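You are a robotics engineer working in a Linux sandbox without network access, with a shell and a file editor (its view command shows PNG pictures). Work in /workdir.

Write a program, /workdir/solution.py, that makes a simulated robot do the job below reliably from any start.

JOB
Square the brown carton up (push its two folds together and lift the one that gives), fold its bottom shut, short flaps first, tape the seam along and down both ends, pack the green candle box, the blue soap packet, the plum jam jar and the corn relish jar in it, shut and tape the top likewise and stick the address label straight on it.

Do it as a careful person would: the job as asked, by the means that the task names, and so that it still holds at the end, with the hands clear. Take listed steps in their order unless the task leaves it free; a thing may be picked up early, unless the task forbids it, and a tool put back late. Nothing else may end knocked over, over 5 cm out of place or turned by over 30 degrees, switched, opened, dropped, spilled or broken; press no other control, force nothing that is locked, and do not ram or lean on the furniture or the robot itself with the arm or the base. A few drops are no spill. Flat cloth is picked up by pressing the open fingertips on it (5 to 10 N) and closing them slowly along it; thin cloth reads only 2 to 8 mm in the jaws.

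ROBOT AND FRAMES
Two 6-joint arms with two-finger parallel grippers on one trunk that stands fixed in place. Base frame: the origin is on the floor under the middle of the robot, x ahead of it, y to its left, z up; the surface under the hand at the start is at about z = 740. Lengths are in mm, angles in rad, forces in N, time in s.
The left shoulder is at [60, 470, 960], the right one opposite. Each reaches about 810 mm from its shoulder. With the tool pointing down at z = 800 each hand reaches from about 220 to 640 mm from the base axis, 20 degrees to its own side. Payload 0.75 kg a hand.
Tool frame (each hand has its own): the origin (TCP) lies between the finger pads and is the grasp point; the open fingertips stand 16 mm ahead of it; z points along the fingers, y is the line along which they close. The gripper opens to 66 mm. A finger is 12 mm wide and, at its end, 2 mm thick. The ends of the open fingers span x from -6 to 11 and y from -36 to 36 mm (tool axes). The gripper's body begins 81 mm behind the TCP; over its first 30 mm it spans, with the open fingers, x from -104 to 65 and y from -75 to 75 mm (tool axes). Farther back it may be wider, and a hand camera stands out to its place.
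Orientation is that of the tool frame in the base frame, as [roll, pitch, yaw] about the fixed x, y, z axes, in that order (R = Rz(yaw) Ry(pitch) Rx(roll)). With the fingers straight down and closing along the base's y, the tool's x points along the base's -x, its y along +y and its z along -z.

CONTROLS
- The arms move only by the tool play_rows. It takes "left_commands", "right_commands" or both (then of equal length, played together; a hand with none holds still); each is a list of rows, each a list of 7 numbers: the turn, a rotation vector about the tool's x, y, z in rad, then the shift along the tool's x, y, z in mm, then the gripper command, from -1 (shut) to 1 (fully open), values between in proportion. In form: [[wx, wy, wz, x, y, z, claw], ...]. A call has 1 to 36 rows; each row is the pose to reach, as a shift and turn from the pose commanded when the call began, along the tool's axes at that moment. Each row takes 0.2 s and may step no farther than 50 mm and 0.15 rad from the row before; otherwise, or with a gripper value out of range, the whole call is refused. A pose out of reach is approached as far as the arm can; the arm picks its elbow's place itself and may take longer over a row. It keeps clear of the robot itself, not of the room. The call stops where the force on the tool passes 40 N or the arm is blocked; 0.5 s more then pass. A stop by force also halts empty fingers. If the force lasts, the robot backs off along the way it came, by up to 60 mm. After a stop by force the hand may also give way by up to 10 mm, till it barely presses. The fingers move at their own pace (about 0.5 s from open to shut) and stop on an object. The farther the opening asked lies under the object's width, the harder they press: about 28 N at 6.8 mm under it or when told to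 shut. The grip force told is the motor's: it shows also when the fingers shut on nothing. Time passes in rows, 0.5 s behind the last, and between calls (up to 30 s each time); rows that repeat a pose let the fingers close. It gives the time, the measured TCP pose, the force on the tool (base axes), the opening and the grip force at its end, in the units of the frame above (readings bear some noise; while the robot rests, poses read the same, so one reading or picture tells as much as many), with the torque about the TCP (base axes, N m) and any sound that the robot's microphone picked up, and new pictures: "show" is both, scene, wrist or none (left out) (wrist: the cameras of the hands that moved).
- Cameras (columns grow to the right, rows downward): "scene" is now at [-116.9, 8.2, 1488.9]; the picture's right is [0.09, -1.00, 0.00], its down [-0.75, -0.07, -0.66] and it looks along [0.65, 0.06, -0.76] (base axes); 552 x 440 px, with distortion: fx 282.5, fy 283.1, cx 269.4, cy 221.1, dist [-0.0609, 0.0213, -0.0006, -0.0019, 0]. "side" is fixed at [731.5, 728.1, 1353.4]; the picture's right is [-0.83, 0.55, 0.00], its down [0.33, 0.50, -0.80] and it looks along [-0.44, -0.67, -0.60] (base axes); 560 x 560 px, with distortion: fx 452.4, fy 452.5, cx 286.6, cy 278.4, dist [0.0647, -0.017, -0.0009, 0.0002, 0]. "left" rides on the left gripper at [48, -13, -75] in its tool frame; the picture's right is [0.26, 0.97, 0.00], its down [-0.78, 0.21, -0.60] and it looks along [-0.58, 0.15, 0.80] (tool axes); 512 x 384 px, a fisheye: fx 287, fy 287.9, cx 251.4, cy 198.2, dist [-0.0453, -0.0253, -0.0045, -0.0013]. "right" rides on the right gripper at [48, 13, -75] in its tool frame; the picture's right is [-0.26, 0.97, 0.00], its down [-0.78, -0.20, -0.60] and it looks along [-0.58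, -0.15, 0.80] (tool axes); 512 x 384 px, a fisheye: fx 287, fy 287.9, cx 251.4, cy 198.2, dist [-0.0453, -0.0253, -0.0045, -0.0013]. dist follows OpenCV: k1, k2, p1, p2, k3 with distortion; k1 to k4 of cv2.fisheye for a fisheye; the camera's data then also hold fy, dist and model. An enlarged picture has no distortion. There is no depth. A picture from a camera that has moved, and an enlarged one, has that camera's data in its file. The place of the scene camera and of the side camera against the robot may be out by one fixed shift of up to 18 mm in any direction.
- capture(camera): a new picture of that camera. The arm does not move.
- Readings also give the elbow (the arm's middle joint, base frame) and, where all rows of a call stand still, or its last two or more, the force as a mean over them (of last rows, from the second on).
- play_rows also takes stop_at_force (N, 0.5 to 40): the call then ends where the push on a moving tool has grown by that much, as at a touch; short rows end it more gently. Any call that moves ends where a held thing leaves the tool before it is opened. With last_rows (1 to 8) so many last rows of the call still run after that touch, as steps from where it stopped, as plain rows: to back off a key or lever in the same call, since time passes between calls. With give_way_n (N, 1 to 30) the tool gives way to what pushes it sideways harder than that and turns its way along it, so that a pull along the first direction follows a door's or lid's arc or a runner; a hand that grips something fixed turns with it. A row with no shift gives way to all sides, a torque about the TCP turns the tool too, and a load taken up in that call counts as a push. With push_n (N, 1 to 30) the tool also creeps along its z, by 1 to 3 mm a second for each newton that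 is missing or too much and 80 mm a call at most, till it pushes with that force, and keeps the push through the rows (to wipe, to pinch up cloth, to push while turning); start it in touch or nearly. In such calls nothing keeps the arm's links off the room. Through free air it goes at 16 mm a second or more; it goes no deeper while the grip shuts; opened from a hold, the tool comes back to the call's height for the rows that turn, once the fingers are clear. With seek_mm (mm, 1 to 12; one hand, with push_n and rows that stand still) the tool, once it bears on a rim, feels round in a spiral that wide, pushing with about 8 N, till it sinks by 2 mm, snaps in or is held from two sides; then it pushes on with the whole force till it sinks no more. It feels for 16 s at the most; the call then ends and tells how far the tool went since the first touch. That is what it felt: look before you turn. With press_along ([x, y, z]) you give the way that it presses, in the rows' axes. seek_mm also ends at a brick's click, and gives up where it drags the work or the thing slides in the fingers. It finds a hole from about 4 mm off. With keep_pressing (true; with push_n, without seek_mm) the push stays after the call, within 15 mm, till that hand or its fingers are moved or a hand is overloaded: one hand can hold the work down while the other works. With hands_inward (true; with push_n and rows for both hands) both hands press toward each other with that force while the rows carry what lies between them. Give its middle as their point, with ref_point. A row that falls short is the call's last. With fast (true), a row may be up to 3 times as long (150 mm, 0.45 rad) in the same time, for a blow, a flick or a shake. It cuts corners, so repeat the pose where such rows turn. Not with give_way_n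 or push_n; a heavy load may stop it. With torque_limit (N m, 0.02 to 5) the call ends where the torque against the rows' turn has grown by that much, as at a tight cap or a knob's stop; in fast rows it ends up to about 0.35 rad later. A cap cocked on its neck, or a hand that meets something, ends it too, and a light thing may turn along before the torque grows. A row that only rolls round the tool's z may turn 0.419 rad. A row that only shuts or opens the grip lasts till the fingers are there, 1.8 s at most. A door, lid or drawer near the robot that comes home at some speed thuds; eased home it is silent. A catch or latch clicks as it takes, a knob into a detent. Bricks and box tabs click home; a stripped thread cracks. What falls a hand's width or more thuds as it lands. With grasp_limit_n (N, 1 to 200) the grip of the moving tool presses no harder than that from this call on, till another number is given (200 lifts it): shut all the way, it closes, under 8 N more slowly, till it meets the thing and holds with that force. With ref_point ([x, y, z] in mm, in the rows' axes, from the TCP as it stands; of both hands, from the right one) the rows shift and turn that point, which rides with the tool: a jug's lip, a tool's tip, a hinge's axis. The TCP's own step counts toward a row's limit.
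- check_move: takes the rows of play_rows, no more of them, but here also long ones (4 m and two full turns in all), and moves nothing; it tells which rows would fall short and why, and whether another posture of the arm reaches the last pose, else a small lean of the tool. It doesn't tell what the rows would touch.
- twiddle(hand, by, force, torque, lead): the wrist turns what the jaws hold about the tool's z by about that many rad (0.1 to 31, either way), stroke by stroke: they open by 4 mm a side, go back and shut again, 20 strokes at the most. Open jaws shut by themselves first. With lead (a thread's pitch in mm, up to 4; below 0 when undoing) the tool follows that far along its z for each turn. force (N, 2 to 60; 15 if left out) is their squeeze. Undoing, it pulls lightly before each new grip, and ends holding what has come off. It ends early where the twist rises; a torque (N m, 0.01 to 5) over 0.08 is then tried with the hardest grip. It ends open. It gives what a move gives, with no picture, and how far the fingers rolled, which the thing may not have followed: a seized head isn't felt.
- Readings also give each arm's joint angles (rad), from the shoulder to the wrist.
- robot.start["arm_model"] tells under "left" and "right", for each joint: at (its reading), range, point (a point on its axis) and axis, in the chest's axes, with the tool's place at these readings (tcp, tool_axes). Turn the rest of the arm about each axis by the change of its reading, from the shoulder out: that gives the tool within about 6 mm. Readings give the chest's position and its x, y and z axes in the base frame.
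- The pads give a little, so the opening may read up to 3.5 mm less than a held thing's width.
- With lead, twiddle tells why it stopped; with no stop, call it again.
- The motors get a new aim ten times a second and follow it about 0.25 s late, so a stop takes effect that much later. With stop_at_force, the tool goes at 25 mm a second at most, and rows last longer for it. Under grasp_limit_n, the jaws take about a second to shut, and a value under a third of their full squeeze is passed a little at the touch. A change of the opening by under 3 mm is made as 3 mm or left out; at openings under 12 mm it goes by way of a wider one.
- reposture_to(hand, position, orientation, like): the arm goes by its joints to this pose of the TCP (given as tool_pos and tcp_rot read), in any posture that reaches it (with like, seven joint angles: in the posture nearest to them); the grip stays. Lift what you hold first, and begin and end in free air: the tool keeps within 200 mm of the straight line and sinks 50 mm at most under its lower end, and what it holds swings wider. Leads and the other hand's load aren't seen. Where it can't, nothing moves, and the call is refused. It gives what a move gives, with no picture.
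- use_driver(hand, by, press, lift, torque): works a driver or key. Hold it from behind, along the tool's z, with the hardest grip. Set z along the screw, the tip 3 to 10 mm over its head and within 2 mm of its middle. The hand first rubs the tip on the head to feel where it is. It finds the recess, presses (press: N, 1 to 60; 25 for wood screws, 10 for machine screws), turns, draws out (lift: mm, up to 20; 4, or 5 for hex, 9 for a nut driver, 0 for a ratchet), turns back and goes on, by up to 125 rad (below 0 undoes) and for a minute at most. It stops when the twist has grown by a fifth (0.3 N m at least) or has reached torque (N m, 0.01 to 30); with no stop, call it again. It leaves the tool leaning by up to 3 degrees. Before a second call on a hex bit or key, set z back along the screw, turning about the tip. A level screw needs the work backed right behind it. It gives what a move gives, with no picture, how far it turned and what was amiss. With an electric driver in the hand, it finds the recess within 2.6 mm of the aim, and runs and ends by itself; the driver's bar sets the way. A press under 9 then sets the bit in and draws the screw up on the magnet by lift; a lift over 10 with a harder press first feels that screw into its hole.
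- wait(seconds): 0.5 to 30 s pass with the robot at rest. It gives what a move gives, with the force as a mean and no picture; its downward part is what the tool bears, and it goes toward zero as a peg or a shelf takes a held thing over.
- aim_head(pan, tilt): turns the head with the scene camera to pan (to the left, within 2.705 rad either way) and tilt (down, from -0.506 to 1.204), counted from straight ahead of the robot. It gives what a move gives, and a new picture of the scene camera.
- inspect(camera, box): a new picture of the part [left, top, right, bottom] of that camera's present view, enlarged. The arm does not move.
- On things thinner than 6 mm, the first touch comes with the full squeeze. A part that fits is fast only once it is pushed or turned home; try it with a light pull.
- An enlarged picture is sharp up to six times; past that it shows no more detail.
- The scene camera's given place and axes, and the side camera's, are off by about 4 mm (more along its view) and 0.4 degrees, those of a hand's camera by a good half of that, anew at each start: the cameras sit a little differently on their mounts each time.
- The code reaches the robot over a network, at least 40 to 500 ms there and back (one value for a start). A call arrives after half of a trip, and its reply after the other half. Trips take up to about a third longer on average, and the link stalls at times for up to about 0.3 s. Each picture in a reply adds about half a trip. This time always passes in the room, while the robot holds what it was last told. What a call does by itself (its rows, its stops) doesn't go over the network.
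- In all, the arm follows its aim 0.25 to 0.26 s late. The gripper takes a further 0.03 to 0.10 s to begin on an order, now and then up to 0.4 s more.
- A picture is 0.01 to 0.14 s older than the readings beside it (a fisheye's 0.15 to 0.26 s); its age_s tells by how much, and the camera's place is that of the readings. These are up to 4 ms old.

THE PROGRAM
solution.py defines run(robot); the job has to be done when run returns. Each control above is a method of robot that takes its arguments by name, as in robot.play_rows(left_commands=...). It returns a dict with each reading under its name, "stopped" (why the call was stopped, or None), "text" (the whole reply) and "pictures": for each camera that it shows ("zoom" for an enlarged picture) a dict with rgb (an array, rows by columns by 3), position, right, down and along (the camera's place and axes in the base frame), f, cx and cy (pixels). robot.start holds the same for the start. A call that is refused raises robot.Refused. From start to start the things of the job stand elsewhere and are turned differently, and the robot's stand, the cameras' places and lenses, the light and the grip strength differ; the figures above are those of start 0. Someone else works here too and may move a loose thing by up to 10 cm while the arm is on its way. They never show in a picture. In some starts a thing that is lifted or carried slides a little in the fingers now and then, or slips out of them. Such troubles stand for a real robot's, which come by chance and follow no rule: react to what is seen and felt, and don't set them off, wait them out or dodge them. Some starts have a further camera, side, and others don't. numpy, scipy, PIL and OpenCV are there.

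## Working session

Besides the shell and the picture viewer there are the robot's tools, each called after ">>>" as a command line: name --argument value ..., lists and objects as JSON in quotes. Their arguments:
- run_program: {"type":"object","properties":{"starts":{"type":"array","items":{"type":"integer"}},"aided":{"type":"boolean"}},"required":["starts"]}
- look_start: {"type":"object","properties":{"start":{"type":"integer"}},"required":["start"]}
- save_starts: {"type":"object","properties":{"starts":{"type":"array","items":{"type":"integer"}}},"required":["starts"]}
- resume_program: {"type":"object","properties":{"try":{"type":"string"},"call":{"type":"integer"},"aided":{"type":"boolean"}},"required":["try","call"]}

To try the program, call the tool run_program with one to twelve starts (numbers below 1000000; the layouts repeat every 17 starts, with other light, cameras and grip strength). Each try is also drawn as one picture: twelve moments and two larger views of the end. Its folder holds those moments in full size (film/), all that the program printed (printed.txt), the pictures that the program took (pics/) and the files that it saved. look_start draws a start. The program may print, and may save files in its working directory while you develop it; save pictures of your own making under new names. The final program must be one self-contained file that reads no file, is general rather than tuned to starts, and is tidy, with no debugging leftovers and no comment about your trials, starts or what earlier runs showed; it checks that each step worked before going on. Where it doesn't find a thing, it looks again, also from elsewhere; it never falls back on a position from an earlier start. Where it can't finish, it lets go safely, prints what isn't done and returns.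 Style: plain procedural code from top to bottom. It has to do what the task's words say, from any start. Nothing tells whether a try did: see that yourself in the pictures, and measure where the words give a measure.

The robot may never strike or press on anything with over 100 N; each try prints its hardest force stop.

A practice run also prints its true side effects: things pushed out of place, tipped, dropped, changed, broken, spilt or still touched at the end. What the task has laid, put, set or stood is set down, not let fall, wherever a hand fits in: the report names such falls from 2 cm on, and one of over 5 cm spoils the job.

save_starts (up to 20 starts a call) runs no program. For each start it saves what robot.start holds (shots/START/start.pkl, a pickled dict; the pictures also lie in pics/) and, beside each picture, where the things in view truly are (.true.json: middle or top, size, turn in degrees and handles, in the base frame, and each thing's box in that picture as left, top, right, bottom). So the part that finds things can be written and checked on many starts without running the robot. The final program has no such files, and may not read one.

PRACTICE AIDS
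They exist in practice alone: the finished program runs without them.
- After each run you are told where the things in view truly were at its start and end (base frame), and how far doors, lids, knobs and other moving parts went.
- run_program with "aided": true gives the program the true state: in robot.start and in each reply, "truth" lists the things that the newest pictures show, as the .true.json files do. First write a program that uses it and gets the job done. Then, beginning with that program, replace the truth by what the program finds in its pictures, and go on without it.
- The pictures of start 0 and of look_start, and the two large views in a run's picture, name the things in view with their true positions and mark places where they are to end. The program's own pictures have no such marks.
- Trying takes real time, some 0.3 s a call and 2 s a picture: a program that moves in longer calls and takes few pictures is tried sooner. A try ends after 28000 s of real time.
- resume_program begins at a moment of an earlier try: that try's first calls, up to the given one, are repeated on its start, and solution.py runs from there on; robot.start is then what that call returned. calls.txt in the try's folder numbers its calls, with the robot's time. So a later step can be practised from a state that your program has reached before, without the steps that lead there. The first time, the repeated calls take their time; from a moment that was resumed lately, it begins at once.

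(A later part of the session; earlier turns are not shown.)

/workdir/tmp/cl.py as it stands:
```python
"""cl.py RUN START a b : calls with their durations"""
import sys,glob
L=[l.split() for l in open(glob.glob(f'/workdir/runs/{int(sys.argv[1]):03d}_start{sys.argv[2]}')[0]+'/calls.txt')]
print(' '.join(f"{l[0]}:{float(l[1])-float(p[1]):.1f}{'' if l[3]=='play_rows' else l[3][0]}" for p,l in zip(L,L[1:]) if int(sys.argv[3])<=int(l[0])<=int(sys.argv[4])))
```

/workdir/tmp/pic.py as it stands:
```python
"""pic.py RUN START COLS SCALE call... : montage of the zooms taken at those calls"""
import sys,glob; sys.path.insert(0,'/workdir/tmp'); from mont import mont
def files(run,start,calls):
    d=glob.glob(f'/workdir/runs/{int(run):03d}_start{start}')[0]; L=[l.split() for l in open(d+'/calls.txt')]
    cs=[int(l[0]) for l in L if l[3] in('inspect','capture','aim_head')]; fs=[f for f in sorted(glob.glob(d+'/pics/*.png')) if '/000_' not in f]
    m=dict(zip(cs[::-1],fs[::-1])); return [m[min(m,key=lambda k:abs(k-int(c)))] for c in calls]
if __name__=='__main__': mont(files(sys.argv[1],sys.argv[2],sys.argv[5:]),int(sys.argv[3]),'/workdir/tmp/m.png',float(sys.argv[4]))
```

```bash
cd /workdir; sed -n 1,10p work3.py; sed -n 125,296p work3.py; cat work5.py
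```

```text
# --------------------------------------------------- turning over and packing

FLOOR = 2 * CARD + TABLE - RIM['upright']
# Where each good goes: a, b, height over the floor, its tilt as it is let go, the hand's pitch.
PLACES = {'green candle box': (38, -56, 0, 20, 0), 'blue soap packet': (38, -55, 40, 16, 0),
          'plum jam jar': (68, 20, 0, 0, 12), 'corn relish jar': (0, 20, 0, 0, -15)}




def grip_on(name, yaw, pitch):
    """The key that has a good between the open jaws, with the camera's side toward yaw."""
    centre, height = WORLD['things'][name][0], GOODS[name][2]
    return tips_at(centre + (height / 2 - 6 - 0.57 * height) * Z, leaning(heading(yaw), pitch), OPEN)


def grips_on(name, pitch):
    yaws = range(0, 360, 30) if 'jar' in name else WORLD['things'][name][1] + np.array([0, 180])
    return [grip_on(name, yaw, pitch) for yaw in yaws]


def take(name, options):
    keys = grip(name, options, GOODS[name][1])
    position, R, _ = keys[1]
    centre, half, turned = WORLD['blocks'].pop(name)
    ARM['left']['load'] = np.array([[*R.T @ (centre + s * (half[0] - half[1]) * turned[:, 0] - position),
                                     np.hypot(half[1], half[2])] for s in (1, -1)])
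    return keys


def lower_to(key):
    """A good that has slid in the fingers meets the table early, so the last of the way is felt."""
    above = min(42, aim('left')[0][2] - key[0][2])
    move('left', shifted(key, above * Z), step=12)
    feel({'left': -Z}, above + 1, 3.5)


def let_go(opening):
    ARM['left']['load'] = WORLD['held'] = None
    jaws('left', opening)


def room_at(name, point, low_keys):
    """The room that a good at this point leaves to the carton, to the hand that packs it and to the left hand's keys."""
    half, turned = np.array(GOODS[name]) / 2, turn(Z, WORLD['things'][name][1])
    station = block(WORLD['station'] + 14 * Y, [LONG + 80, SHORT + 84, 400], turn(Z, 39))
    spread = block(WORLD['station'] + 20 * Y, [LONG + 10, SHORT + 120, 400], turn(Z, 44))
    return min(distance_to_block(point, station) - half[0], distance_to_block(point, spread) - 42,
               *[hand_room(shifted(key, 0, 0), (point, half, turned)) for key in low_keys])


def free_place(name, low_keys):
    """The nearest place out of the way among the other things, and how high a good is lifted to it."""
    start, radius = WORLD['things'][name][0], np.hypot(*GOODS[name][:2]) / 2 - 8 * ('jar' in name)
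    front = min(WORLD['things'][good][0][0] for good in GOODS)
    gun = WORLD['things']['red tape gun'][0]
    found = []
    for x in np.arange(max(front, 240), gun[0], 15):
        for y in np.arange(start[1], gun[1] + 160, 15):
            place = np.array([x, y, start[2]])
            room = np.min([distance_to_block(np.linspace(start, place, 12), other) - radius
                           for key, other in WORLD['blocks'].items() if key != name], 0)
            lift = 7 if room.min() >= min(12, room[0]) else 85
            cost = (np.linalg.norm(place - start) + lift + 20 * max(0, 35 - room_at(name, place, low_keys))
                    + 20 * max(0, 35 - room[-1]))
            found.append((cost, place, lift))
    return min(found, key=lambda f: f[0])[1:]


def set_aside(name, low_keys):
    def options():
        place, lift = free_place(name, low_keys)
        way = place - WORLD['things'][name][0]
        return [[shifted(k, 70 * Z), k, shifted(k, lift * Z, 0), (k[0] + way + lift * Z, turn(Z, swing) @ k[1], 0),
                 (k[0] + way, turn(Z, swing) @ k[1], 0)]
                for swing in (0, 50) for pitch in (0, 12, -12) for k in grips_on(name, pitch)]

    keys = take(name, options)
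    centre, yaw = WORLD['things'][name]
    place = centre + keys[-1][0] - keys[1][0]
    log('   option: slide', name, centre[:2], place[:2], (keys[2][0] - keys[1][0])[2], [round(room_at(name, p, low_keys)) for p in (centre, place)])
    move('left', *keys[2:-1], step=12)
    lower_to(keys[-1])
    let_go(OPEN)
    set_thing(name, [*place[:2], yaw + angle_between(keys[1][1], keys[-1][1])])
    nudge('left', 80 * Z)


def clear_goods():
    """Set those goods aside that stand where the carton is made up."""
    low_keys = [flipping_keys('left', 15, yaw, 0, 0, 0, 1)[-1] for yaw in (24, 34)]
    if WORLD['box']['wall'] < 60:
        low_keys += fold_path('left', [2], fold_ways()['left'])[1:3]
    for name in sorted(GOODS, key=lambda name: -WORLD['things'][name][0][1]):
        if room_at(name, WORLD['things'][name][0], low_keys) <= 8:
            set_aside(name, low_keys)


def draw_open_carton(middle, yaw):
    """The right hand pinches the near flap from above and draws the carton there."""
    def keys(lean, flip):
        def key(middle, u, opening):
            n = np.cross(Z, u)
            point = middle - (LONG / 2 + 2) * u - 40 * n + (RIM['upright'] - TABLE + 56) * Z
            return tips_at(point, axes(n * sind(lean) - Z * cosd(lean), flip * u), opening)

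        pinch, there = key(WORLD['box']['middle'], WORLD['box']['u'], 50), key(middle, heading(yaw), 0)
        return [shifted(pinch, 50 * Z), pinch, there, shifted(there, 0, 50), shifted(there, 60 * Z, 50)]

    park('left')
    way = approach({'right': lambda: [keys(lean, flip) for lean in (0, 12) for flip in (1, -1)]}, look_at_carton)['right']
    move('right', way[1], step=15)
    jaws('right', 0)
    if not 1 < gap('right') < 7:
        raise Trouble('the near flap is not between the fingers')
    move('right', way[2], step=9)
    set_box(middle=middle, u=heading(yaw))
    jaws('right', 50)
    move('right', way[-1])
    park('right')
    look_at_carton()


def free_grips(name, least):
    """Ways to lift a good, empty where the carton is in the way; close to its flaps, the hand may lean away."""
    centre, half, R = WORLD['blocks']['carton']
    close = 'jar' not in name and distance_to_block(WORLD['things'][name][0], (centre, half, R)) < 70
    carton = centre, half + 20 * X, R  # the upright short flaps do not give way as the long ones do
    return [[shifted(k, 70 * Z), k, shifted(k, 110 * Z, 0)] if hand_room(k, carton) > least and (close or not more) else []
            for more in (0, 18) for k in grips_on(name, PLACES[name][4] + more)]


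def fetch_out(name):
    """Draw the carton away from a good, as far as the feeder allows, and set the good aside."""
    wall = np.linspace(at(-LONG / 2, -SHORT / 2, -50), at(LONG / 2, -SHORT / 2, -50), 9)
    way = max([0] + [way for way in range(20, 101, 10)
                     if distance_to_block(wall - way * Y, WORLD['blocks']['feeder']).min() > 18])
    draw_open_carton(WORLD['box']['middle'] - way * Y, yaw_of(WORLD['box']['u']))
    set_aside(name, [])
    park('left')


def packing_keys(name, pitch, offset):
    """Boxes go in tilted, so that the hand keeps off the back flap."""
    a, b, c, tilt, _ = PLACES[name]
    u = WORLD['box']['u']
    keys = []
    for inward, up, least in ((1, 185, 20), (1, 110, 10), (0.5, 50, 0), (0.3, 6, 0), (0, 0, 0)):
        R = turn(u, -max(tilt, least)) @ leaning(u, pitch)
        rise = GOODS[name][2] / 2 * cosd(tilt) + GOODS[name][1] / 2 * sind(tilt) + 4
        keys.append((at(a, b + inward * 1.6 * tilt, FLOOR + c + rise + up) + R @ offset, R, 0))
    return keys


def pack(name):
    (middle, yaw), least = taping_place(), -16
    if rate('left', free_grips(name, least))[1] is None:
        fetch_out(name)
        least = -40
    if np.linalg.norm(WORLD['box']['middle'] - middle) > 30 or abs(yaw_of(WORLD['box']['u']) - yaw) > 10:
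        draw_open_carton(middle, yaw)
    keys = take(name, lambda: free_grips(name, least))
    pitch = np.degrees(np.arcsin(keys[1][1][2, 0]))
    note('gripped')
    offset = keys[1][1].T @ (keys[1][0] - WORLD['things'][name][0])
    move('left', keys[2], step=20)
    keys = approach({'left': lambda: [packing_keys(name, pitch, offset)]}, look_at_carton)['left']
    try:
        move('left', *keys[1:3], step=16)
        settle('left')
        move('left', *keys[3:], step=7)
    except Trouble as trouble:
        print(f'{name}: {trouble}')
    note('placed'); peek()
    if (pose('left')[0] - keys[-1][0])[2] > (27 if gap('left') > 20 else 60):
        raise Trouble(f'the {name} has not gone into its place')
    let_go(min(OPEN, GOODS[name][1] + 14))
    withdraw('left', 35, step=10)
    move('left', *[shifted(k, 0, aim('left')[2]) for k in keys[1::-1]], step=20)
    see_goods()


# ------------------------------------------------------------ the whole job

def draw_gun_clear():
    """Flaps that no tape holds yet spring up, so from the near end the gun goes round the carton."""
    position, R = pose('left')
    (a, b, c), (u, n) = where(position + R @ WORLD['hold'][0]), box_axes()
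    if where(position)[0] < -100 and b < 100:
        roll(on_near_wall(-152, min(c, 30)), *WAY_TO_NEAR_END[::-1], step=15)
    else:
        nudge('left', (c < 3 and a > 110) * max(0, 150 - a) * u)
        nudge('left', (a > 130) * max(0, 130 - b) * n)
        nudge('left', max(0, 50 - c) * Z)


def set_down():
    """Put what the left hand holds back where it was taken."""
    if not WORLD['held'] or gap('left') < 12:
        return
    name, keys = WORLD['held']
    if name in GOODS:
        nudge('left', max(0, keys[1][0][2] + 200 - aim('left')[0][2]) * Z)
        travel('left', choose('left', [keys[:2]])[1], 0)
        lower_to(shifted(keys[1], Z, 0))
        let_go(keys[1][2])
    else:
        draw_gun_clear()
        put_gun_back()
    set_thing(name, [*WORLD['things'][name][0][:2], WORLD['things'][name][1]])


def give_up_load():
    """What cannot be put back is lowered until something bears it."""
    if WORLD['held']:
        name, WORLD['held'], ARM['left']['load'] = WORLD['held'][0], None, None
        set_thing(name, [*WORLD['things'][name][0][:2], WORLD['things'][name][1]])
        if gap('left') > 12:
            feel({'left': -Z}, 400, 5)


def back_off(hand):
    if aim(hand)[2] == 0 and gap(hand) > 1:
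        jaws(hand, min(OPEN, gap(hand) + 25))
    withdraw(hand, 30, step=10)
    nudge(hand, 50 * Z, step=15)


def stand_back():
    """After a mishap, put the load back, stop pressing, let go of all but the label and take the hands clear."""
    do_if_possible((set_down,))
    ease(*HANDS)
    if WORLD['label']:
        do_if_possible((back_off, 'left'), (raise_label,), (park, 'left'))
    else:
        do_if_possible((back_off, 'right'), (set_down,), (set_down,), (give_up_load,), (back_off, 'left'),
                       (park, 'right'), (park, 'left'))


def look_again():
    """Find the carton, in any of the states that a mishap may have left it in, and the loose things."""
    yaws = range(-45, 46, 15)
    set_box(**likeliest(zoom(WORLD['blocks']['carton'][0], 400), [{}, *WORLD['doubts']], yaws))
    look_at_carton(yaws, reach=200, hands_free=True)
    if WORLD['taped'] != 'upright':
        look_at_goods()


def attempt(step, *arguments):
    """Each step can be begun again from what the cameras show."""
    WORLD['doubts'] = []
    for mishaps in range(6):
        try:
            if mishaps and 'station' in WORLD:
                look_again()
                if WORLD['box']['state'] != 'lying' and min(WORLD['box']['folds']) > 30 and not WORLD['label']:
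                    do_if_possible((push_into_place,))
            return step(*arguments)
        except Exception as trouble:
            print(f'{step.__name__}: {trouble}'); log_trouble(trouble)
            stand_back()
    raise Trouble('given up')


def seal():
    """Shut the long flaps and tape them, unless that is done; tape over what is left bare."""
    if WORLD['taped'] != WORLD['box']['state']:
        if WORLD['box']['folds'][0] < 0:
            shut_top()
        else:
            fold_long_flaps()
        tape_seam()
    for passes in range(3):
        bare = bare_places()
        if not bare.any():
            return
        if bare.mean() > 0.6:
            WORLD['taped'] = None
        if passes == 2 or not WORLD['taped']:
            raise Trouble('the tape does not cover the seam and both ends')
        look_at_goods()
        do_if_possible((push_into_place,))
        hold_taped_seam()
        tape_seam()


def check_gun():
    look_at_goods()
    straighten_gun()


def turn_top_up():
    if bottom_is_up():
        set_box(state='standing', folds=[90, 92, 90, 92])
        clear_goods()
        if yaw_of(WORLD['box']['u']) > 39:
            turn_to(STATION_YAW)
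        turn_over()
        if bottom_is_up():
            raise Trouble('the carton has not turned over')
    set_box(state='upright', folds=[0, 0, 0, 0])
    look_at_carton()


JOB = {'finding the things': [(survey,), (calibrate,)],
       'squaring the carton up': [(open_carton,)],
       'shutting and taping the bottom': [(fold_bottom_short_flaps,), (turn_for_taping,), (seal,), (check_gun,)],
       'turning the carton over': [(turn_top_up,), (turn_for_taping,), (spread_flaps,)],
       **{f'packing the {name}': [(pack, name)] for name in PLACES},
       'shutting and taping the top': [(seal,)],
       'sticking the label on': [(lay_label,), (let_label_go,), (press_label,)],
       'putting the tape gun back': [(check_gun,)]}


def run(robot):
    connect(robot)
    WORLD.update(blocks={}, things={}, held=None, label=None, taped=None)
    for done, steps in enumerate(JOB.values()):
        try:
            for step in steps:
                attempt(*step)
        except Trouble:
            if WORLD['label']:
                do_if_possible((feel, {'right': -Z}, 210, 5), (let_label_go,))
            print('Not done:', ', '.join(list(JOB)[done:]))
            return
    print('The carton is packed, taped and labelled.')
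```

```bash
cd /workdir; sed -n 25,76p look1.py; sed -n 178,265p look1.py; sed -n 124,156p sight.py; sed -n 184,254p sight.py
```

```text
def glance(hand):
    LINK['reply'] = LINK['robot'].wait(seconds=0.5)
    reply = LINK['robot'].capture(camera=hand)
    return moved(develop(reply, hand), reading(hand)[0], influences(hand, joints(hand)) @ ERRORS[hand])


def zoom(point, half):
    """An enlarged picture from the head, half mm to either side of a point."""
    view = WORLD['view']
    size = view['size']
    reach = half * view['f'] / ((point - view['position']) @ view['axes'][:, 2]) * size / size[0]
    centre = np.clip(project(view, point), reach, size - 1 - reach)
    reply = LINK['robot'].inspect(camera='scene', box=[int(v) for v in (*centre - reach, *centre + reach)])
    picture = develop(reply, 'zoom')
    return moved(picture, picture['position'], ERRORS['scene'])


def viewing_postures(hand, point, direction, spread, distance):
    """Postures from which a hand's camera looks at a point, about along a direction."""
    rng, found = np.random.default_rng(1), []
    mount, view = np.array([48, -13 * SIDE[hand], -75]), axes([-0.58, 0.15 * SIDE[hand], 0.8], Y)
    for _ in range(600):
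        ray = unit(direction + [*rng.normal(0, spread, 2), 0])
        R = axes(ray, rng.normal(size=3)) @ view.T
        position = point - distance * ray - R @ mount
        found += [q for q in postures(hand, position, R)
                  if position[0] > 250 and joint_margin(q) > 0.3 and q[4] > 0.4 and abs(q[3]) < 1.7 and q[2] > 0.7]
    if not found:
        raise Trouble(f'the {hand} camera cannot be brought to see {point.round()}')
    room = clearance(hand, found, OPEN, ('arm',)).min(0)
    return np.array(found)[room >= min(50, np.median(room))]


def view_from_hand(hand, point, direction, distance):
    found = viewing_postures(hand, point, direction, 0.15, distance)
    travel(hand, min(found, key=lambda q: np.abs(q - ARM[hand]['q']).sum()), OPEN)
    picture = glance(hand)
    park(hand)
    return picture


def views_of(point, half, hands_free):
    """Ever wider views from the head, then views from the nearer hand."""
    for wider in (1, 1.33, 1.75):
        yield zoom(point, wider * half)
    if hands_free:
        hand = 'left' if point[1] > 0 else 'right'
        for direction in (-Z, -Z - 0.5 * SIDE[hand] * Y):
            yield view_from_hand(hand, point, direction + (point - shoulder(hand)) * [1, 1, 0] / 1200, 340)


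def set_thing(name, x):
    centre, R = np.array([x[0], x[1], TABLE + LOOKS[name][1]]), turn(Z, x[2])
    WORLD['things'][name] = centre, x[2]
    if name == 'address label':
        WORLD['blocks']['feeder'] = block(centre + R @ [0, 14, -37], [120, 142, 78], R)
    elif name == 'leaflet':
        WORLD['blocks'][name] = block(centre + R @ turn(Y, -54) @ [0, 0, -30], [336, 426, 66], R @ turn(Y, -54))
    else:
        WORLD['blocks'][name] = block(centre, GOODS.get(name, (307, 125, 58)), R)


def find(picture, name, place, yaws, reach):
    """Look for a thing round a place in a picture, note it if it is there, and say how well it matches."""
    likeness = LOOKS[name][2](picture)
    signs = 2 * likeness - 1 if name == 'address label' else evidence(picture, likeness)
    if 'jar' in name:
        centre, yaw = WORLD['things']['red tape gun']
        signs = np.minimum(signs, 1 - silhouette(picture, thing_parts('red tape gun', [*centre[:2], yaw])))
    if name in GOODS and WORLD['box']['state'] != 'lying':
        signs = np.maximum(signs, silhouette(picture, carton_parts(WORLD['box']['state'], carton_guess())) - 1)
    x, match, _ = locate(picture, signs, lambda x: thing_parts(name, x), [(*place[:2], yaw) for yaw in yaws],
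                         [30, 30, 0.1 if 'jar' in name else 15], reach)
    saw_thing(name, x, match)
    if name == 'address label':
        match -= 0.3  # the bare feeder has white on it too
    if match > 0.3:
        set_thing(name, x)
    return match


def turns_of(name, yaw):
    if name == 'red tape gun':
        return range(-266, 90, 16)
    return [0] if 'jar' in name else yaw + np.arange(-80, 81, 16) / (1 if name in GOODS else 1.6)


def look_for(names, place, half, yaw=0):
    for number, picture in enumerate(views_of(place, half, True)):
        names = [name for name in names if find(picture, name, place, turns_of(
            name, WORLD['things'].get(name, (place, yaw))[1]), (1.2 + 0.45 * number) * half) <= 0.3]
        if not names:
            return
    raise Trouble(f'the {names[0]} is not to be seen')


def look_at(name):
    look_for([name], WORLD['things'][name][0], 260 if name == 'red tape gun' else 180)


def look_at_goods():
    names = [name for name in ('red tape gun', *GOODS) if name in WORLD['blocks']]
    places = np.array([WORLD['things'][name][0] for name in names])
    if names:
        look_for(names, (places.min(0) + places.max(0)) / 2, 300)


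def look_from_hand(name):
    """Where the left hand's camera does not see a thing close by, the head looks for it."""
    centre, yaw = WORLD['things'][name]
    match = find(glance('left'), name, centre, [yaw], 30)
    if match < (0.3 if np.linalg.norm(WORLD['things'][name][0] - centre) < 12 else 0.6):
        set_thing(name, [*centre[:2], yaw])
        if WORLD.pop('confirmed', None) != name:
            park('left')
            look_at_goods()
            WORLD['confirmed'] = np.linalg.norm(WORLD['things'][name][0] - centre) < 8 and name


def choose_station():
    WORLD['station'] = np.array([np.clip(WORLD['box']['middle'][0] - 55, 365, 392), 5, TABLE])


def survey():
    """Find everything on the table."""
    WORLD.update(blocks={}, things={})
    CASTS.clear()
    park(*HANDS)
    view = develop(LINK['robot'].aim_head(pan=0.0, tilt=0.9), 'scene')
    WORLD['view'] = {key: view[key] for key in ('position', 'axes', 'f', 'middle', 'size')}
    set_box(state='lying', middle=on_plane(view, view['middle'] + [0, 20], TABLE), u=Y, wall=2.2, folds=[0, 0, 0, 0])
    look_at_carton(range(-30, 31, 15), reach=250, hands_free=True)
    look_at_carton()
    middle = WORLD['box']['middle']
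    look_for(['red tape gun', *GOODS], middle + [60, 390, 0], 340, -90)
    look_for(['address label'], middle + [100, -300, 75], 260, -90)
    look_for(['leaflet'], middle + [360, 0, 130], 420)
    choose_station()


def silhouette(picture, parts, scale=1.0):
    image = np.zeros([int(n * scale) for n in picture['red'].shape], np.float32)
    for part in parts:
        pixels = np.round(((project(picture, part) + 0.5) * scale - 0.5) * 8).astype(np.int32)
        cv2.fillConvexPoly(image, cv2.convexHull(pixels), 1, shift=3)
    return image


def locate(picture, signs, model, guesses, spread, reach):
    """Slide each guess over the table by up to reach, then fit the best ones; x begins with the place.

    Returns x, the share of the outline that matches, and marks that grow with the area that does.
    """
    small = cv2.resize(signs, [n // 4 for n in signs.shape[::-1]], interpolation=cv2.INTER_AREA)

    def slide(x, reach):
        parts = model(x)
        centre = np.vstack(parts).mean(0)
        pad = int(min(80, reach * picture['f'] / np.linalg.norm(centre - picture['position']) / 4))
        shape = silhouette(picture, parts, 0.25)
        scores = cv2.matchTemplate(np.pad(small, pad), 1.6 * shape - 0.6 * cv2.dilate(shape, np.ones((5, 5))),
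                                   cv2.TM_CCORR)
        _, score, _, best = cv2.minMaxLoc(scores)
        shift = on_plane(picture, project(picture, centre) + 4 * (np.array(best) - pad), centre[2]) - centre
        return score, np.r_[x[:2] + shift[:2], x[2:]]

    slid = sorted((slide(np.array(x, float), reach) for x in guesses), key=lambda s: -s[0])
    fits = [fit(picture, signs, model, slide(x, reach / 4)[1], spread, (16, 10, 6, 4, 4)) for _, x in slid[:3]]
    return max(((x, match, slide(x, 0)[0] * (3 + match)) for x, _, match in fits), key=lambda f: f[2])




def slab(low, high):
    return low + CUBE * np.subtract(high, low)


def drum(x, y, radius, low, high):
    return np.array([(x + radius * cosd(a), y + radius * sind(a), z) for a in range(0, 360, 15) for z in (low, high)])


def like_card(p):
    """Card is redder than the table, in sun and shade; by how much depends on the camera."""
    hue = p['red'] - p['yellow'] / 3
    plain = hue[(abs(p['yellow'] - 0.33) < 0.17) & (abs(p['red'] - 0.22) < 0.19) & (p['light'] > 0.33)]
    table, card = 0.045, 0.165
    for _ in range(4):
        table, card = (np.median(np.append(plain[abs(plain - c) < 0.05], c)) for c in (table, card))
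    step = max(card - table, 0.08)
    return (ramp(hue, table + 0.2 * step, table + 0.8 * step) * (p['red'] > table + 0.09)
            * (hue < card + 0.13) * (p['yellow'] < 0.6) * (p['light'] > 0.3))


def like_flat_card(p):
    """Lit evenly, card can be told from the table's wooden rim, which is yellower."""
    likeness, yellow = like_card(p), cv2.blur(p['yellow'], (3, 3))
    usual = np.median(np.append(yellow[likeness > 0.9], 0.35))
    return likeness * ramp(yellow, usual + 0.08, usual + 0.04)


def like_red(p):
    return ramp(p['red'] - p['yellow'] / 2, 0.3, 0.55)


def like_tape(p):
    """Tape is orange, or pink where it glares."""
    orange = np.minimum(ramp(p['yellow'], 0.45, 0.7), ramp(p['red'], 0.25, 0.42))
    return np.maximum(orange, ramp(cv2.blur(p['red'] - p['yellow'] / 3, (3, 3)), 0.15, 0.19) * (p['light'] > 0.5))


def like_paper(p):
    white = np.minimum(ramp(p['yellow'], 0.2, 0.11), ramp(p['light'], 0.35, 0.65))
    return cv2.morphologyEx(white, cv2.MORPH_CLOSE, np.ones((7, 7)))


def like_leaflet(p):
    palest = np.percentile(p['yellow'][p['light'] > np.median(p['light'])], 10)
    pale = ramp(cv2.blur(p['yellow'], (3, 3)), palest + 0.07, palest + 0.02) * (p['light'] > 0.45)
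    return cv2.morphologyEx(pale, cv2.MORPH_CLOSE, np.ones((5, 5)))


# For each thing: its parts about its middle, the middle's height, and how like it a pixel is.
LOOKS = {
    'red tape gun': ([slab((-153, -28, -17), (-30, -6, 13)), drum(32, 8, 54, -24, 24), drum(141, -50.5, 12, -24, 16)],
                     29, lambda p: np.maximum(like_red(p), like_tape(p))),
    'leaflet': ([slab((-164, -210, -1), (164, 210, 1)) @ turn(Y, -54).T], 133, like_leaflet),
    'address label': ([slab((-38, -57, 0), (38, 57, 0.3))], 75, like_paper),
    'green candle box': ([slab((-50, -20, -20), (50, 20, 20))], 20,
                         lambda p: np.minimum(ramp(p['red'], 0.05, -0.2), ramp(p['yellow'], -0.2, -0.05))),
    'blue soap packet': ([slab((-35, -22.5, -15), (35, 22.5, 15))], 15,
                         lambda p: np.minimum(ramp(p['red'], 0.05, -0.2), ramp(p['yellow'], 0.05, -0.15))),
    'plum jam jar': ([drum(0, 0, 25, 23, 33.5), drum(0, 0, 24.5, -29, 20)], 33.5,
                     lambda p: ramp(p['red'] - p['yellow'] / 2, 0.14, 0.36)),
    'corn relish jar': ([drum(0, 0, 25, 23, 33.5), drum(0, 0, 24.5, -29, 20)], 33.5,
                        lambda p: np.minimum(ramp(p['yellow'] - p['red'], 0.14, 0.3),
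                                             ramp(abs(p['red'] - 0.18), 0.28, 0.18))),
}


def thing_parts(name, x):
    """x: the middle's place on the table and the yaw."""
    return [part @ about_z(np.radians(x[2])).T + [x[0], x[1], TABLE + LOOKS[name][1]] for part in LOOKS[name][0]]
```

```bash
cd /workdir; python3 tmp/cl.py 145 271 365 440
```

```text
365:0.1i 366:1.0 367:0.8 368:2.4 369:0.8 370:2.4 371:1.4 372:1.4 373:2.2 374:6.6 375:1.1w 376:0.1c 377:0.9 378:0.8 379:1.6 380:1.4 381:1.8 382:2.5 383:1.2 384:1.4 385:1.2 386:1.4 387:1.6 388:5.6 389:0.1i 390:0.2i 391:0.3i 392:0.2i 393:0.2i 394:2.3 395:1.1w 396:0.1c 397:2.3 398:1.7 399:1.1w 400:0.1c 401:1.7 402:1.2 403:1.5 404:1.3 405:1.5 406:1.6 407:1.6 408:0.1i 409:0.3i 410:0.3i 411:0.2i 412:0.2i 413:2.3 414:1.2w 415:0.1c 416:2.2 417:2.9 418:1.1w 419:0.1c 420:2.7 421:0.1i 422:0.2i 423:0.2i 424:2.1 425:1.1w 426:0.1c 427:2.1 428:2.9 429:1.1w 430:0.1c 431:2.8 432:0.2i 433:0.2i 434:0.1i 435:2.2 436:1.1w 437:0.1c 438:2.1 439:1.7 440:1.1w
```

```bash
cd /workdir; python3 tmp/pic.py 145 271 3 0.85 365 376 391 396 400 408; sed -n 1,122p work2.py; sed -n 283,305p work2.py; ls runs/145_start271/ runs/145_start271/film
```

```text
# ------------------------------------------------------------------- taping
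# Gun axes: x runs from the handle to the nose, y toward the roll, z up while it lies.

SEAM = np.linspace(-108, 108, 16)
ROLLER = np.array([141, -50.5, 0])
GRIP = np.array([-55, -17, -4.0])
HELD = (turn(Y, 14) @ np.diag([1.0, -1, -1])).T  # the gun's axes in those of the tool
RAISINGS = [(toward, draw) for toward in (-119, -102) for draw in (0.7, 0.3)]
WAY_TO_NEAR_END = [(40, 170, 50, 85), (-120, 120, 50, 90), (-155, 20, 30, 90)]
GUN_BALLS = np.array([(141, -50, -14, 14), (141, -50, 14, 14), (110, -35, 0, 30), (32, 8, 0, 58),
                      (-35, -15, -5, 26), (-90, -17, 0, 16), (-140, -17, 0, 16)], float)
GUN_HULL = np.array([centre + radius * heading(yaw) + z * Z for yaw in range(0, 360, 15)
                     for centre, radius, zs in ((ROLLER, 12, (-28, 26)), ([32, 8, 0], 54, (-24, 24))) for z in zs]
                    + [(-35, -35, -29), (-35, 10, -29)])


def gun_axes(yaw, dip, roll):
    return turn(Z, yaw) @ turn(Y, dip) @ turn(X, roll)


def gun_key(roller, G):
    """The key that brings the held gun's roller to a point and its axes to G."""
    offset, held = WORLD['hold']
    R = G @ held.T
    return roller - R @ offset, R, 0


def taping_key(a, b, c, dip, twist=0, swing=0):
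    """The gun leans against the way the wrist gives; it also gives in the jaws like a spring, which twist winds up."""
    u = WORLD['box']['u']
    position, R, opening = gun_key(at(a, b, c), turn(u, 2) @ gun_axes(yaw_of(-u) + swing, dip, 90))
    return position, R @ turn(Z, twist), opening


def raising_keys(centre, yaw, toward, draw):
    """The gun is too heavy to lift lying flat, so it is turned upright with its nose on the table.

    Where it lies far out or points outward, the hand is canted to reach it.
    """
    lying = gun_axes(yaw, 0, 0)
    reach = np.linalg.norm((centre + lying @ GRIP - shoulder('left'))[:2])
    cant = np.clip(max((reach - 525) / 3.6, (yaw + 76) / 3), 0, 22)
    keys = []
    for dip, roll, share, height in ((0, cant, 0, -cant / 3), (10, 1.5 * cant, 0, 0), (25, 10 + 1.3 * cant, 0, 0),
                                     (42, 28 + cant, 0.15, 0), (60, 42 + cant / 2, 0.4, 0), (74, 60, 0.7, 35),
                                     (80, 90, 1, 90)):
        G = gun_axes(yaw + share * (toward - yaw), dip, roll)
        nose = centre + lying @ (ROLLER + draw * (1 - cosd(dip)) * (GRIP - ROLLER))
        nose[2] = TABLE + height - ((GUN_HULL - ROLLER) @ G.T)[:, 2].min()
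        keys.append(gun_key(nose, G))
    return keys + [shifted(keys[-1], 30 * Z), gun_key(nose + 110 * Z, gun_axes(-130, 82, 90))]


def grip(name, options, width, skip=('arm',)):
    """Shut the left jaws on a thing by the best of the lists of keys, whose second key is the grip."""
    for _ in range(4):
        keys = approach({'left': options}, lambda: look_from_hand(name), (*skip, name))['left']
        try:
            move('left', keys[1], step=15)
            if lag('left', -Z) < 8:
                jaws('left', 0)
            if aim('left')[2] == 0 and abs(gap('left') - width) < 7:
                WORLD['held'] = name, keys
                return keys
        except Trouble as trouble:
            print(trouble)
        move('left', shifted(aim('left'), 0, OPEN), shifted(aim('left'), 0, OPEN), keys[0])
        park('left')
        look_at_goods()
    raise Trouble(f'the {name} cannot be gripped')


def straighten_gun():
    """A gun that has slipped out of the fingers is slid back to its place by the handle."""
    def sliding_keys(cant, pitch, flip):
        ends = [np.append(*lying) for lying in (WORLD['things']['red tape gun'], WORLD['gun home'])]
        keys = [(x[:3] + turn(Z, x[3]) @ GRIP, gun_axes(x[3], 0, cant) @ leaning(X, pitch, flip), 0)
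                for x in np.linspace(*ends, 10)]
        return [shifted(keys[0], 60 * Z, 54), shifted(keys[0], 0, 54), *keys]

    def options():
        return [sliding_keys(cant, pitch, flip) for cant in (0, 15) for pitch in (0, 15, -15) for flip in (1, -1)]

    for _ in range(3):
        centre, yaw = WORLD['things']['red tape gun']
        home, home_yaw = WORLD.get('gun home', (centre, yaw))
        if abs(yaw - home_yaw) < 22 and np.linalg.norm(centre - home) < 42:
            return
        move('left', *grip('red tape gun', options, 22, ('carton', 'arm'))[3:], step=10, bend=4.5)
        set_thing('red tape gun', [*home[:2], home_yaw])
        let_go(54)
        nudge('left', 80 * Z)
        park('left')
        look_at_goods()


def take_gun():
    """A gun that lies at the end of the arm's reach is later laid down a little nearer."""
    def options():
        taping = [taping_key(0, 150, 60, 85), taping_key(-160, 0, 0, 92), taping_key(150, 0, -35, 0)]
        return [[shifted(up[0], 60 * Z, 54), shifted(up[0], 0, 54), *up, *taping]
                for up in (raising_keys(*WORLD['things']['red tape gun'], *way) for way in RAISINGS)]

    straighten_gun()
    WORLD['hold'] = HELD @ (ROLLER - GRIP), HELD
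    keys = grip('red tape gun', options, 22, ('carton', 'arm'))
    ARM['left']['load'] = np.c_[(GUN_BALLS[:, :3] - GRIP) @ HELD.T, GUN_BALLS[:, 3]]
    del WORLD['blocks']['red tape gun']
    centre, yaw = WORLD['things']['red tape gun']
    out = (centre - shoulder('left')) * [1, 1, 0]
    WORLD.setdefault('gun home', (centre - unit(out) * np.clip(np.linalg.norm(out) - 550, 5, 22), yaw))
    move('left', *keys[3:9], step=15, bend=4.5)
    move('left', *keys[9:11], step=25, bend=4.5)
    note('gun up')


def pried():
    """The angle by which the gun's handle has levered the jaws open."""
    return np.interp(gap('left'), [22, 23, 24.6, 26.9, 30.1], [0, 5, 11, 18, 26])



def lowering_keys():
    """With its nose on the table, the gun swings back in the jaws to how it was taken."""
    offset, held = WORLD['hold']
    WORLD['hold'] = offset + (HELD - held) @ (ROLLER - GRIP), HELD
    options = [[aim('left'), *raising_keys(*WORLD['gun home'], *way)[::-1]] for way in RAISINGS]
    return options[choose('left', options, ('carton', 'arm', 'leaflet'), held=True)[0]]


def put_gun_back():
    centre, yaw = WORLD['things']['red tape gun'] = WORLD['gun home']
    move('left', lowering_keys()[1], step=25, bend=4.5)
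    settle('left')
    look_at_held_gun()
    keys = lowering_keys()
    move('left', *keys[1:3], step=25, bend=4.5)
    move('left', *keys[3:], step=12, bend=4.5)
    set_thing('red tape gun', [*centre[:2], yaw])
    let_go(54)
    nudge('left', 80 * Z)


runs/145_start271/:
calls.txt
film
film.png
pics
printed.txt
solution.py

runs/145_start271/film:
00_0s.png
01_37s.png
02_68s.png
03_109s.png
04_156s.png
05_222s.png
06_281s.png
07_404s.png
08_562s.png
09_739s.png
10_821s.png
11_915s.png
```

View /workdir/tmp/m.png

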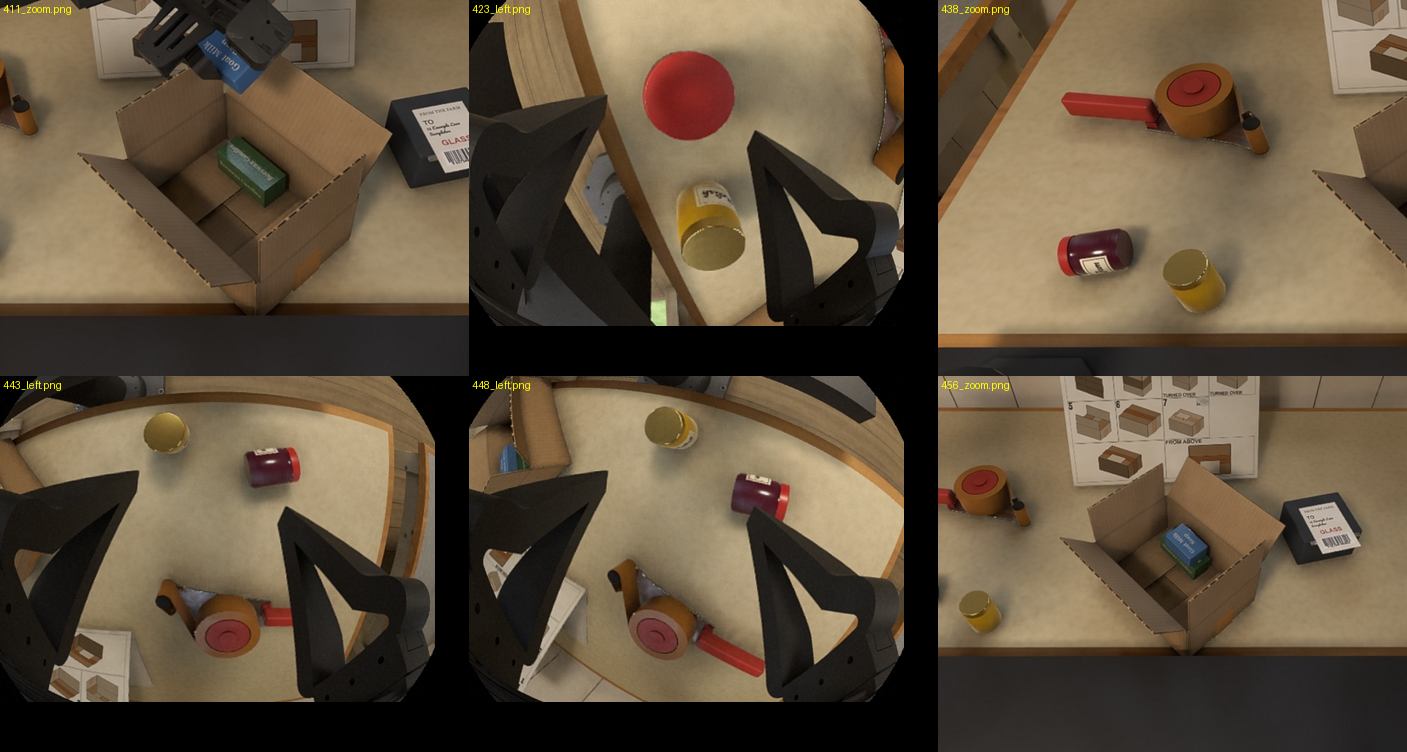

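```bash
cd /workdir; grep -l "left the tool" runs/1[0-4]*/printed.txt | while read f; do echo $f; grep "left the tool" $f | cut -c1-90; done; sed -n 219,333p core.py
```

```text
runs/102_start89/printed.txt
seal: stopped in row 7 (left hand): the held thing left the tool; the commanded pose is no
runs/107_start204/printed.txt
pack: stopped in row 5 (left hand): the held thing left the tool; the commanded pose is no
runs/107_start212/printed.txt
seal: stopped in row 7 (left hand): the held thing left the tool; the commanded pose is no
runs/109_start230/printed.txt
pack: stopped in row 1 (left hand): the held thing left the tool; the commanded pose is no
runs/112_start119/printed.txt
pack: stopped in row 6 (left hand): the held thing left the tool; the commanded pose is no
seal: stopped in row 7 (left hand): the held thing left the tool; the commanded pose is no
runs/112_start122/printed.txt
open_carton: stopped in row 8 (left hand): the held thing left the tool; the commanded pos
seal: stopped in row 10 (left hand): the held thing left the tool; the commanded pose is n
seal: stopped in row 8 (left hand): the held thing left the tool; the commanded pose is no
runs/112_start130/printed.txt
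pack: stopped in row 6 (left hand): the held thing left the tool; the commanded pose is no
runs/119_start133/printed.txt
seal: stopped in row 13 (left hand): the held thing left the tool; the commanded pose is n
pack: stopped in row 5 (left hand): the held thing left the tool; the commanded pose is no
pack: stopped in row 6 (left hand): the held thing left the tool; the commanded pose is no
stopped in row 5 (left hand): the held thing left the tool; the commanded pose is now the 
runs/120_start153/printed.txt
pack: stopped in row 6 (left hand): the held thing left the tool; the commanded pose is no
runs/124_start165/printed.txt
pack: stopped in row 6 (left hand): the held thing left the tool; the commanded pose is no
runs/124_start167/printed.txt
pack: stopped in row 5 (left hand): the held thing left the tool; the commanded pose is no
runs/132_start180/printed.txt
pack: stopped in row 5 (left hand): the held thing left the tool; the commanded pose is no
runs/134_start239/printed.txt
pack: stopped in row 5 (left hand): the held thing left the tool; the commanded pose is no
pack: stopped in row 6 (left hand): the held thing left the tool; the commanded pose is no
runs/137_start189/printed.txt
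seal: stopped in row 7 (left hand): the held thing left the tool; the commanded pose is no
runs/137_start194/printed.txt
seal: stopped in row 6 (left hand): the held thing left the tool; the commanded pose is no
runs/137_start200/printed.txt
pack: stopped in row 5 (left hand): the held thing left the tool; the commanded pose is no
runs/145_start255/printed.txt
seal: stopped in row 8 (left hand): the held thing left the tool; the commanded pose is no
runs/145_start270/printed.txt
seal: stopped in row 5 (left hand): the held thing left the tool; the commanded pose is no
runs/145_start271/printed.txt
pack: stopped in row 6 (left hand): the held thing left the tool; the commanded pose is no
# ------------------------------------------------------------------ motion

def adopt(hand):
    """Take the measured pose for the commanded one, as the robot does for both hands after a stop."""
    arm, q = ARM[hand], read_posture(hand)
    friction, sag = softness(q)
    arm.update(command=reading(hand), aim=(*pose(hand), arm['aim'][2]), q=q, target=q + arm['bias'],
               slack=np.clip((sag - arm['bias']) / friction, -1, 1))


def connect(robot):
    LINK.update(robot=robot, reply=robot.start)
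    for hand in HANDS:
        ARM[hand] = {'aim': (None, None, OPEN), 'bias': np.zeros(6), 'offset': np.zeros(6),
                     'friction': np.array([1, 1, 0.8, 1, 0.9, 1]), 'load': None, 'force': np.zeros(3)}
        adopt(hand)


def commands_for(hand, keys):
    """Commands that lead the soft joints through the keys, and the arm's state after them."""
    arm = dict(ARM[hand])
    out = [(*arm['command'], arm['aim'][2])]
    for position, R, opening in keys:
        q = inverse(hand, position, R, arm['q'])
        if q is None or np.abs(q - arm['q']).max() > 0.7:
            raise Trouble(f'the {hand} hand cannot reach {position.round()}')
        target = q + arm['bias']
        slack = np.clip(arm['slack'] + (target - arm['target']) / 0.001, -1, 1)
        arm.update(q=q, target=target, slack=slack, aim=(position, R, opening))
        friction, sag = softness(q)
        strain = levers(hand, q) @ arm['force'] / STIFFNESS if arm['force'].any() else 0
        lead = arm['friction'] * friction * slack - sag + strain
        out.append((*forward(hand, target - arm['offset'] + lead), opening))
    return out, arm


def play(keys, step=25.0, bend=6.0, **options):
    """Move through {hand: [key, ...]}, by at most step mm and bend degrees a row."""
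    count = max(len(k) for k in keys.values())
    wanted = divide({h: [aim(h), *k, *[k[-1]] * (count - len(k))] for h, k in keys.items()},
                    step, bend)
    planned = {h: commands_for(h, k) for h, k in wanted.items()}
    path = divide({h: p[0] for h, p in planned.items()}, 49.0, 8.45)
    total = len(next(iter(path.values())))
    size = int(np.ceil(total / np.ceil(total / 36)))
    ARM.update({h: p[1] for h, p in planned.items()})
    for first in range(0, total, size):
        rows = {}
        for h in path:
            p0, R0 = ARM[h]['command']
            part = path[h][first:first + size]
            rows[h + '_commands'] = [[*map(float, (*rotvec(R0.T @ R), *R0.T @ (p - p0))),
                                      float(np.clip(w / 33 - 1, -1, 1))] for p, R, w in part]
            ARM[h]['command'] = part[-1][:2]
        reply = LINK['reply'] = LINK['robot'].play_rows(**rows, **options)
        LINK['heard'] = LINK.get('heard', '') + ''.join(
            line for line in reply['text'].split('\n') if 'heard' in line)
        short = [h for h in path if h + ' hand out of reach' in reply['text']]
        idle = {h: [aim(h)] for h in HANDS if h not in path}
        for h in HANDS if reply['stopped'] else short:
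            adopt(h)
        if short:
            raise Trouble(f'the {short[0]} hand fell short')
        if reply['stopped']:
            if 'held thing' not in reply['stopped'] or any(ARM[h]['load'] is not None for h in path):
                raise Trouble(reply['stopped'])
            row = first + int(reply['stopped'].split('row ')[1].split()[0].strip(':')) - 1
            return play({**idle, **{h: k[row * len(k) // total:] for h, k in wanted.items()}}, step, bend, **options)


def move(hand, *keys, **options):
    play({hand: keys}, **options)


def nudge(hand, shift, opening=None, **options):
    move(hand, shifted(aim(hand), shift, opening), **options)


def withdraw(hand, distance, **options):
    nudge(hand, -distance * aim(hand)[1][:, 2], **options)


def jaws(hand, opening, **options):
    move(hand, *[shifted(aim(hand), 0, opening)] * 3, **options)


def settle(*hands):
    """Correct the joints until the hands stand where they are aimed.

    What a joint is off after it has turned back is half put down to its friction.
    """
    before = {h: ARM[h]['slack'] for h in hands}
    for _ in range(3):
        off = [h for h in hands if np.linalg.norm(pose(h)[0] - aim(h)[0]) > 1.6
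               or angle_between(pose(h)[1], aim(h)[1]) > 1.2]
        if not off:
            return
        for hand in off:
            arm, error = ARM[hand], ARM[hand]['q'] - read_posture(hand)
            error[np.abs(error) < 0.0015] = 0
            share, before[hand] = np.where(arm['slack'] * before[hand] < 0, 0.5, 0.05), arm['slack']
            bias = np.clip(arm['bias'] + (1 - share) * error, -0.04, 0.04)
            arm.update(friction=np.clip(arm['friction'] + share * error * arm['slack'] / softness(arm['q'])[0], 0.4, 1.5),
                       bias=bias, target=arm['q'] + bias, slack=np.where(error, np.sign(error), arm['slack']))
        play({h: [aim(h)] for h in off})


def rest(hand):
    """Aim at where the hand is, so that the joints' friction holds it there."""
    command = ARM[hand]['command']
    adopt(hand)
    ARM[hand].update(command=command, slack=np.zeros(6))
    move(hand, aim(hand))
```

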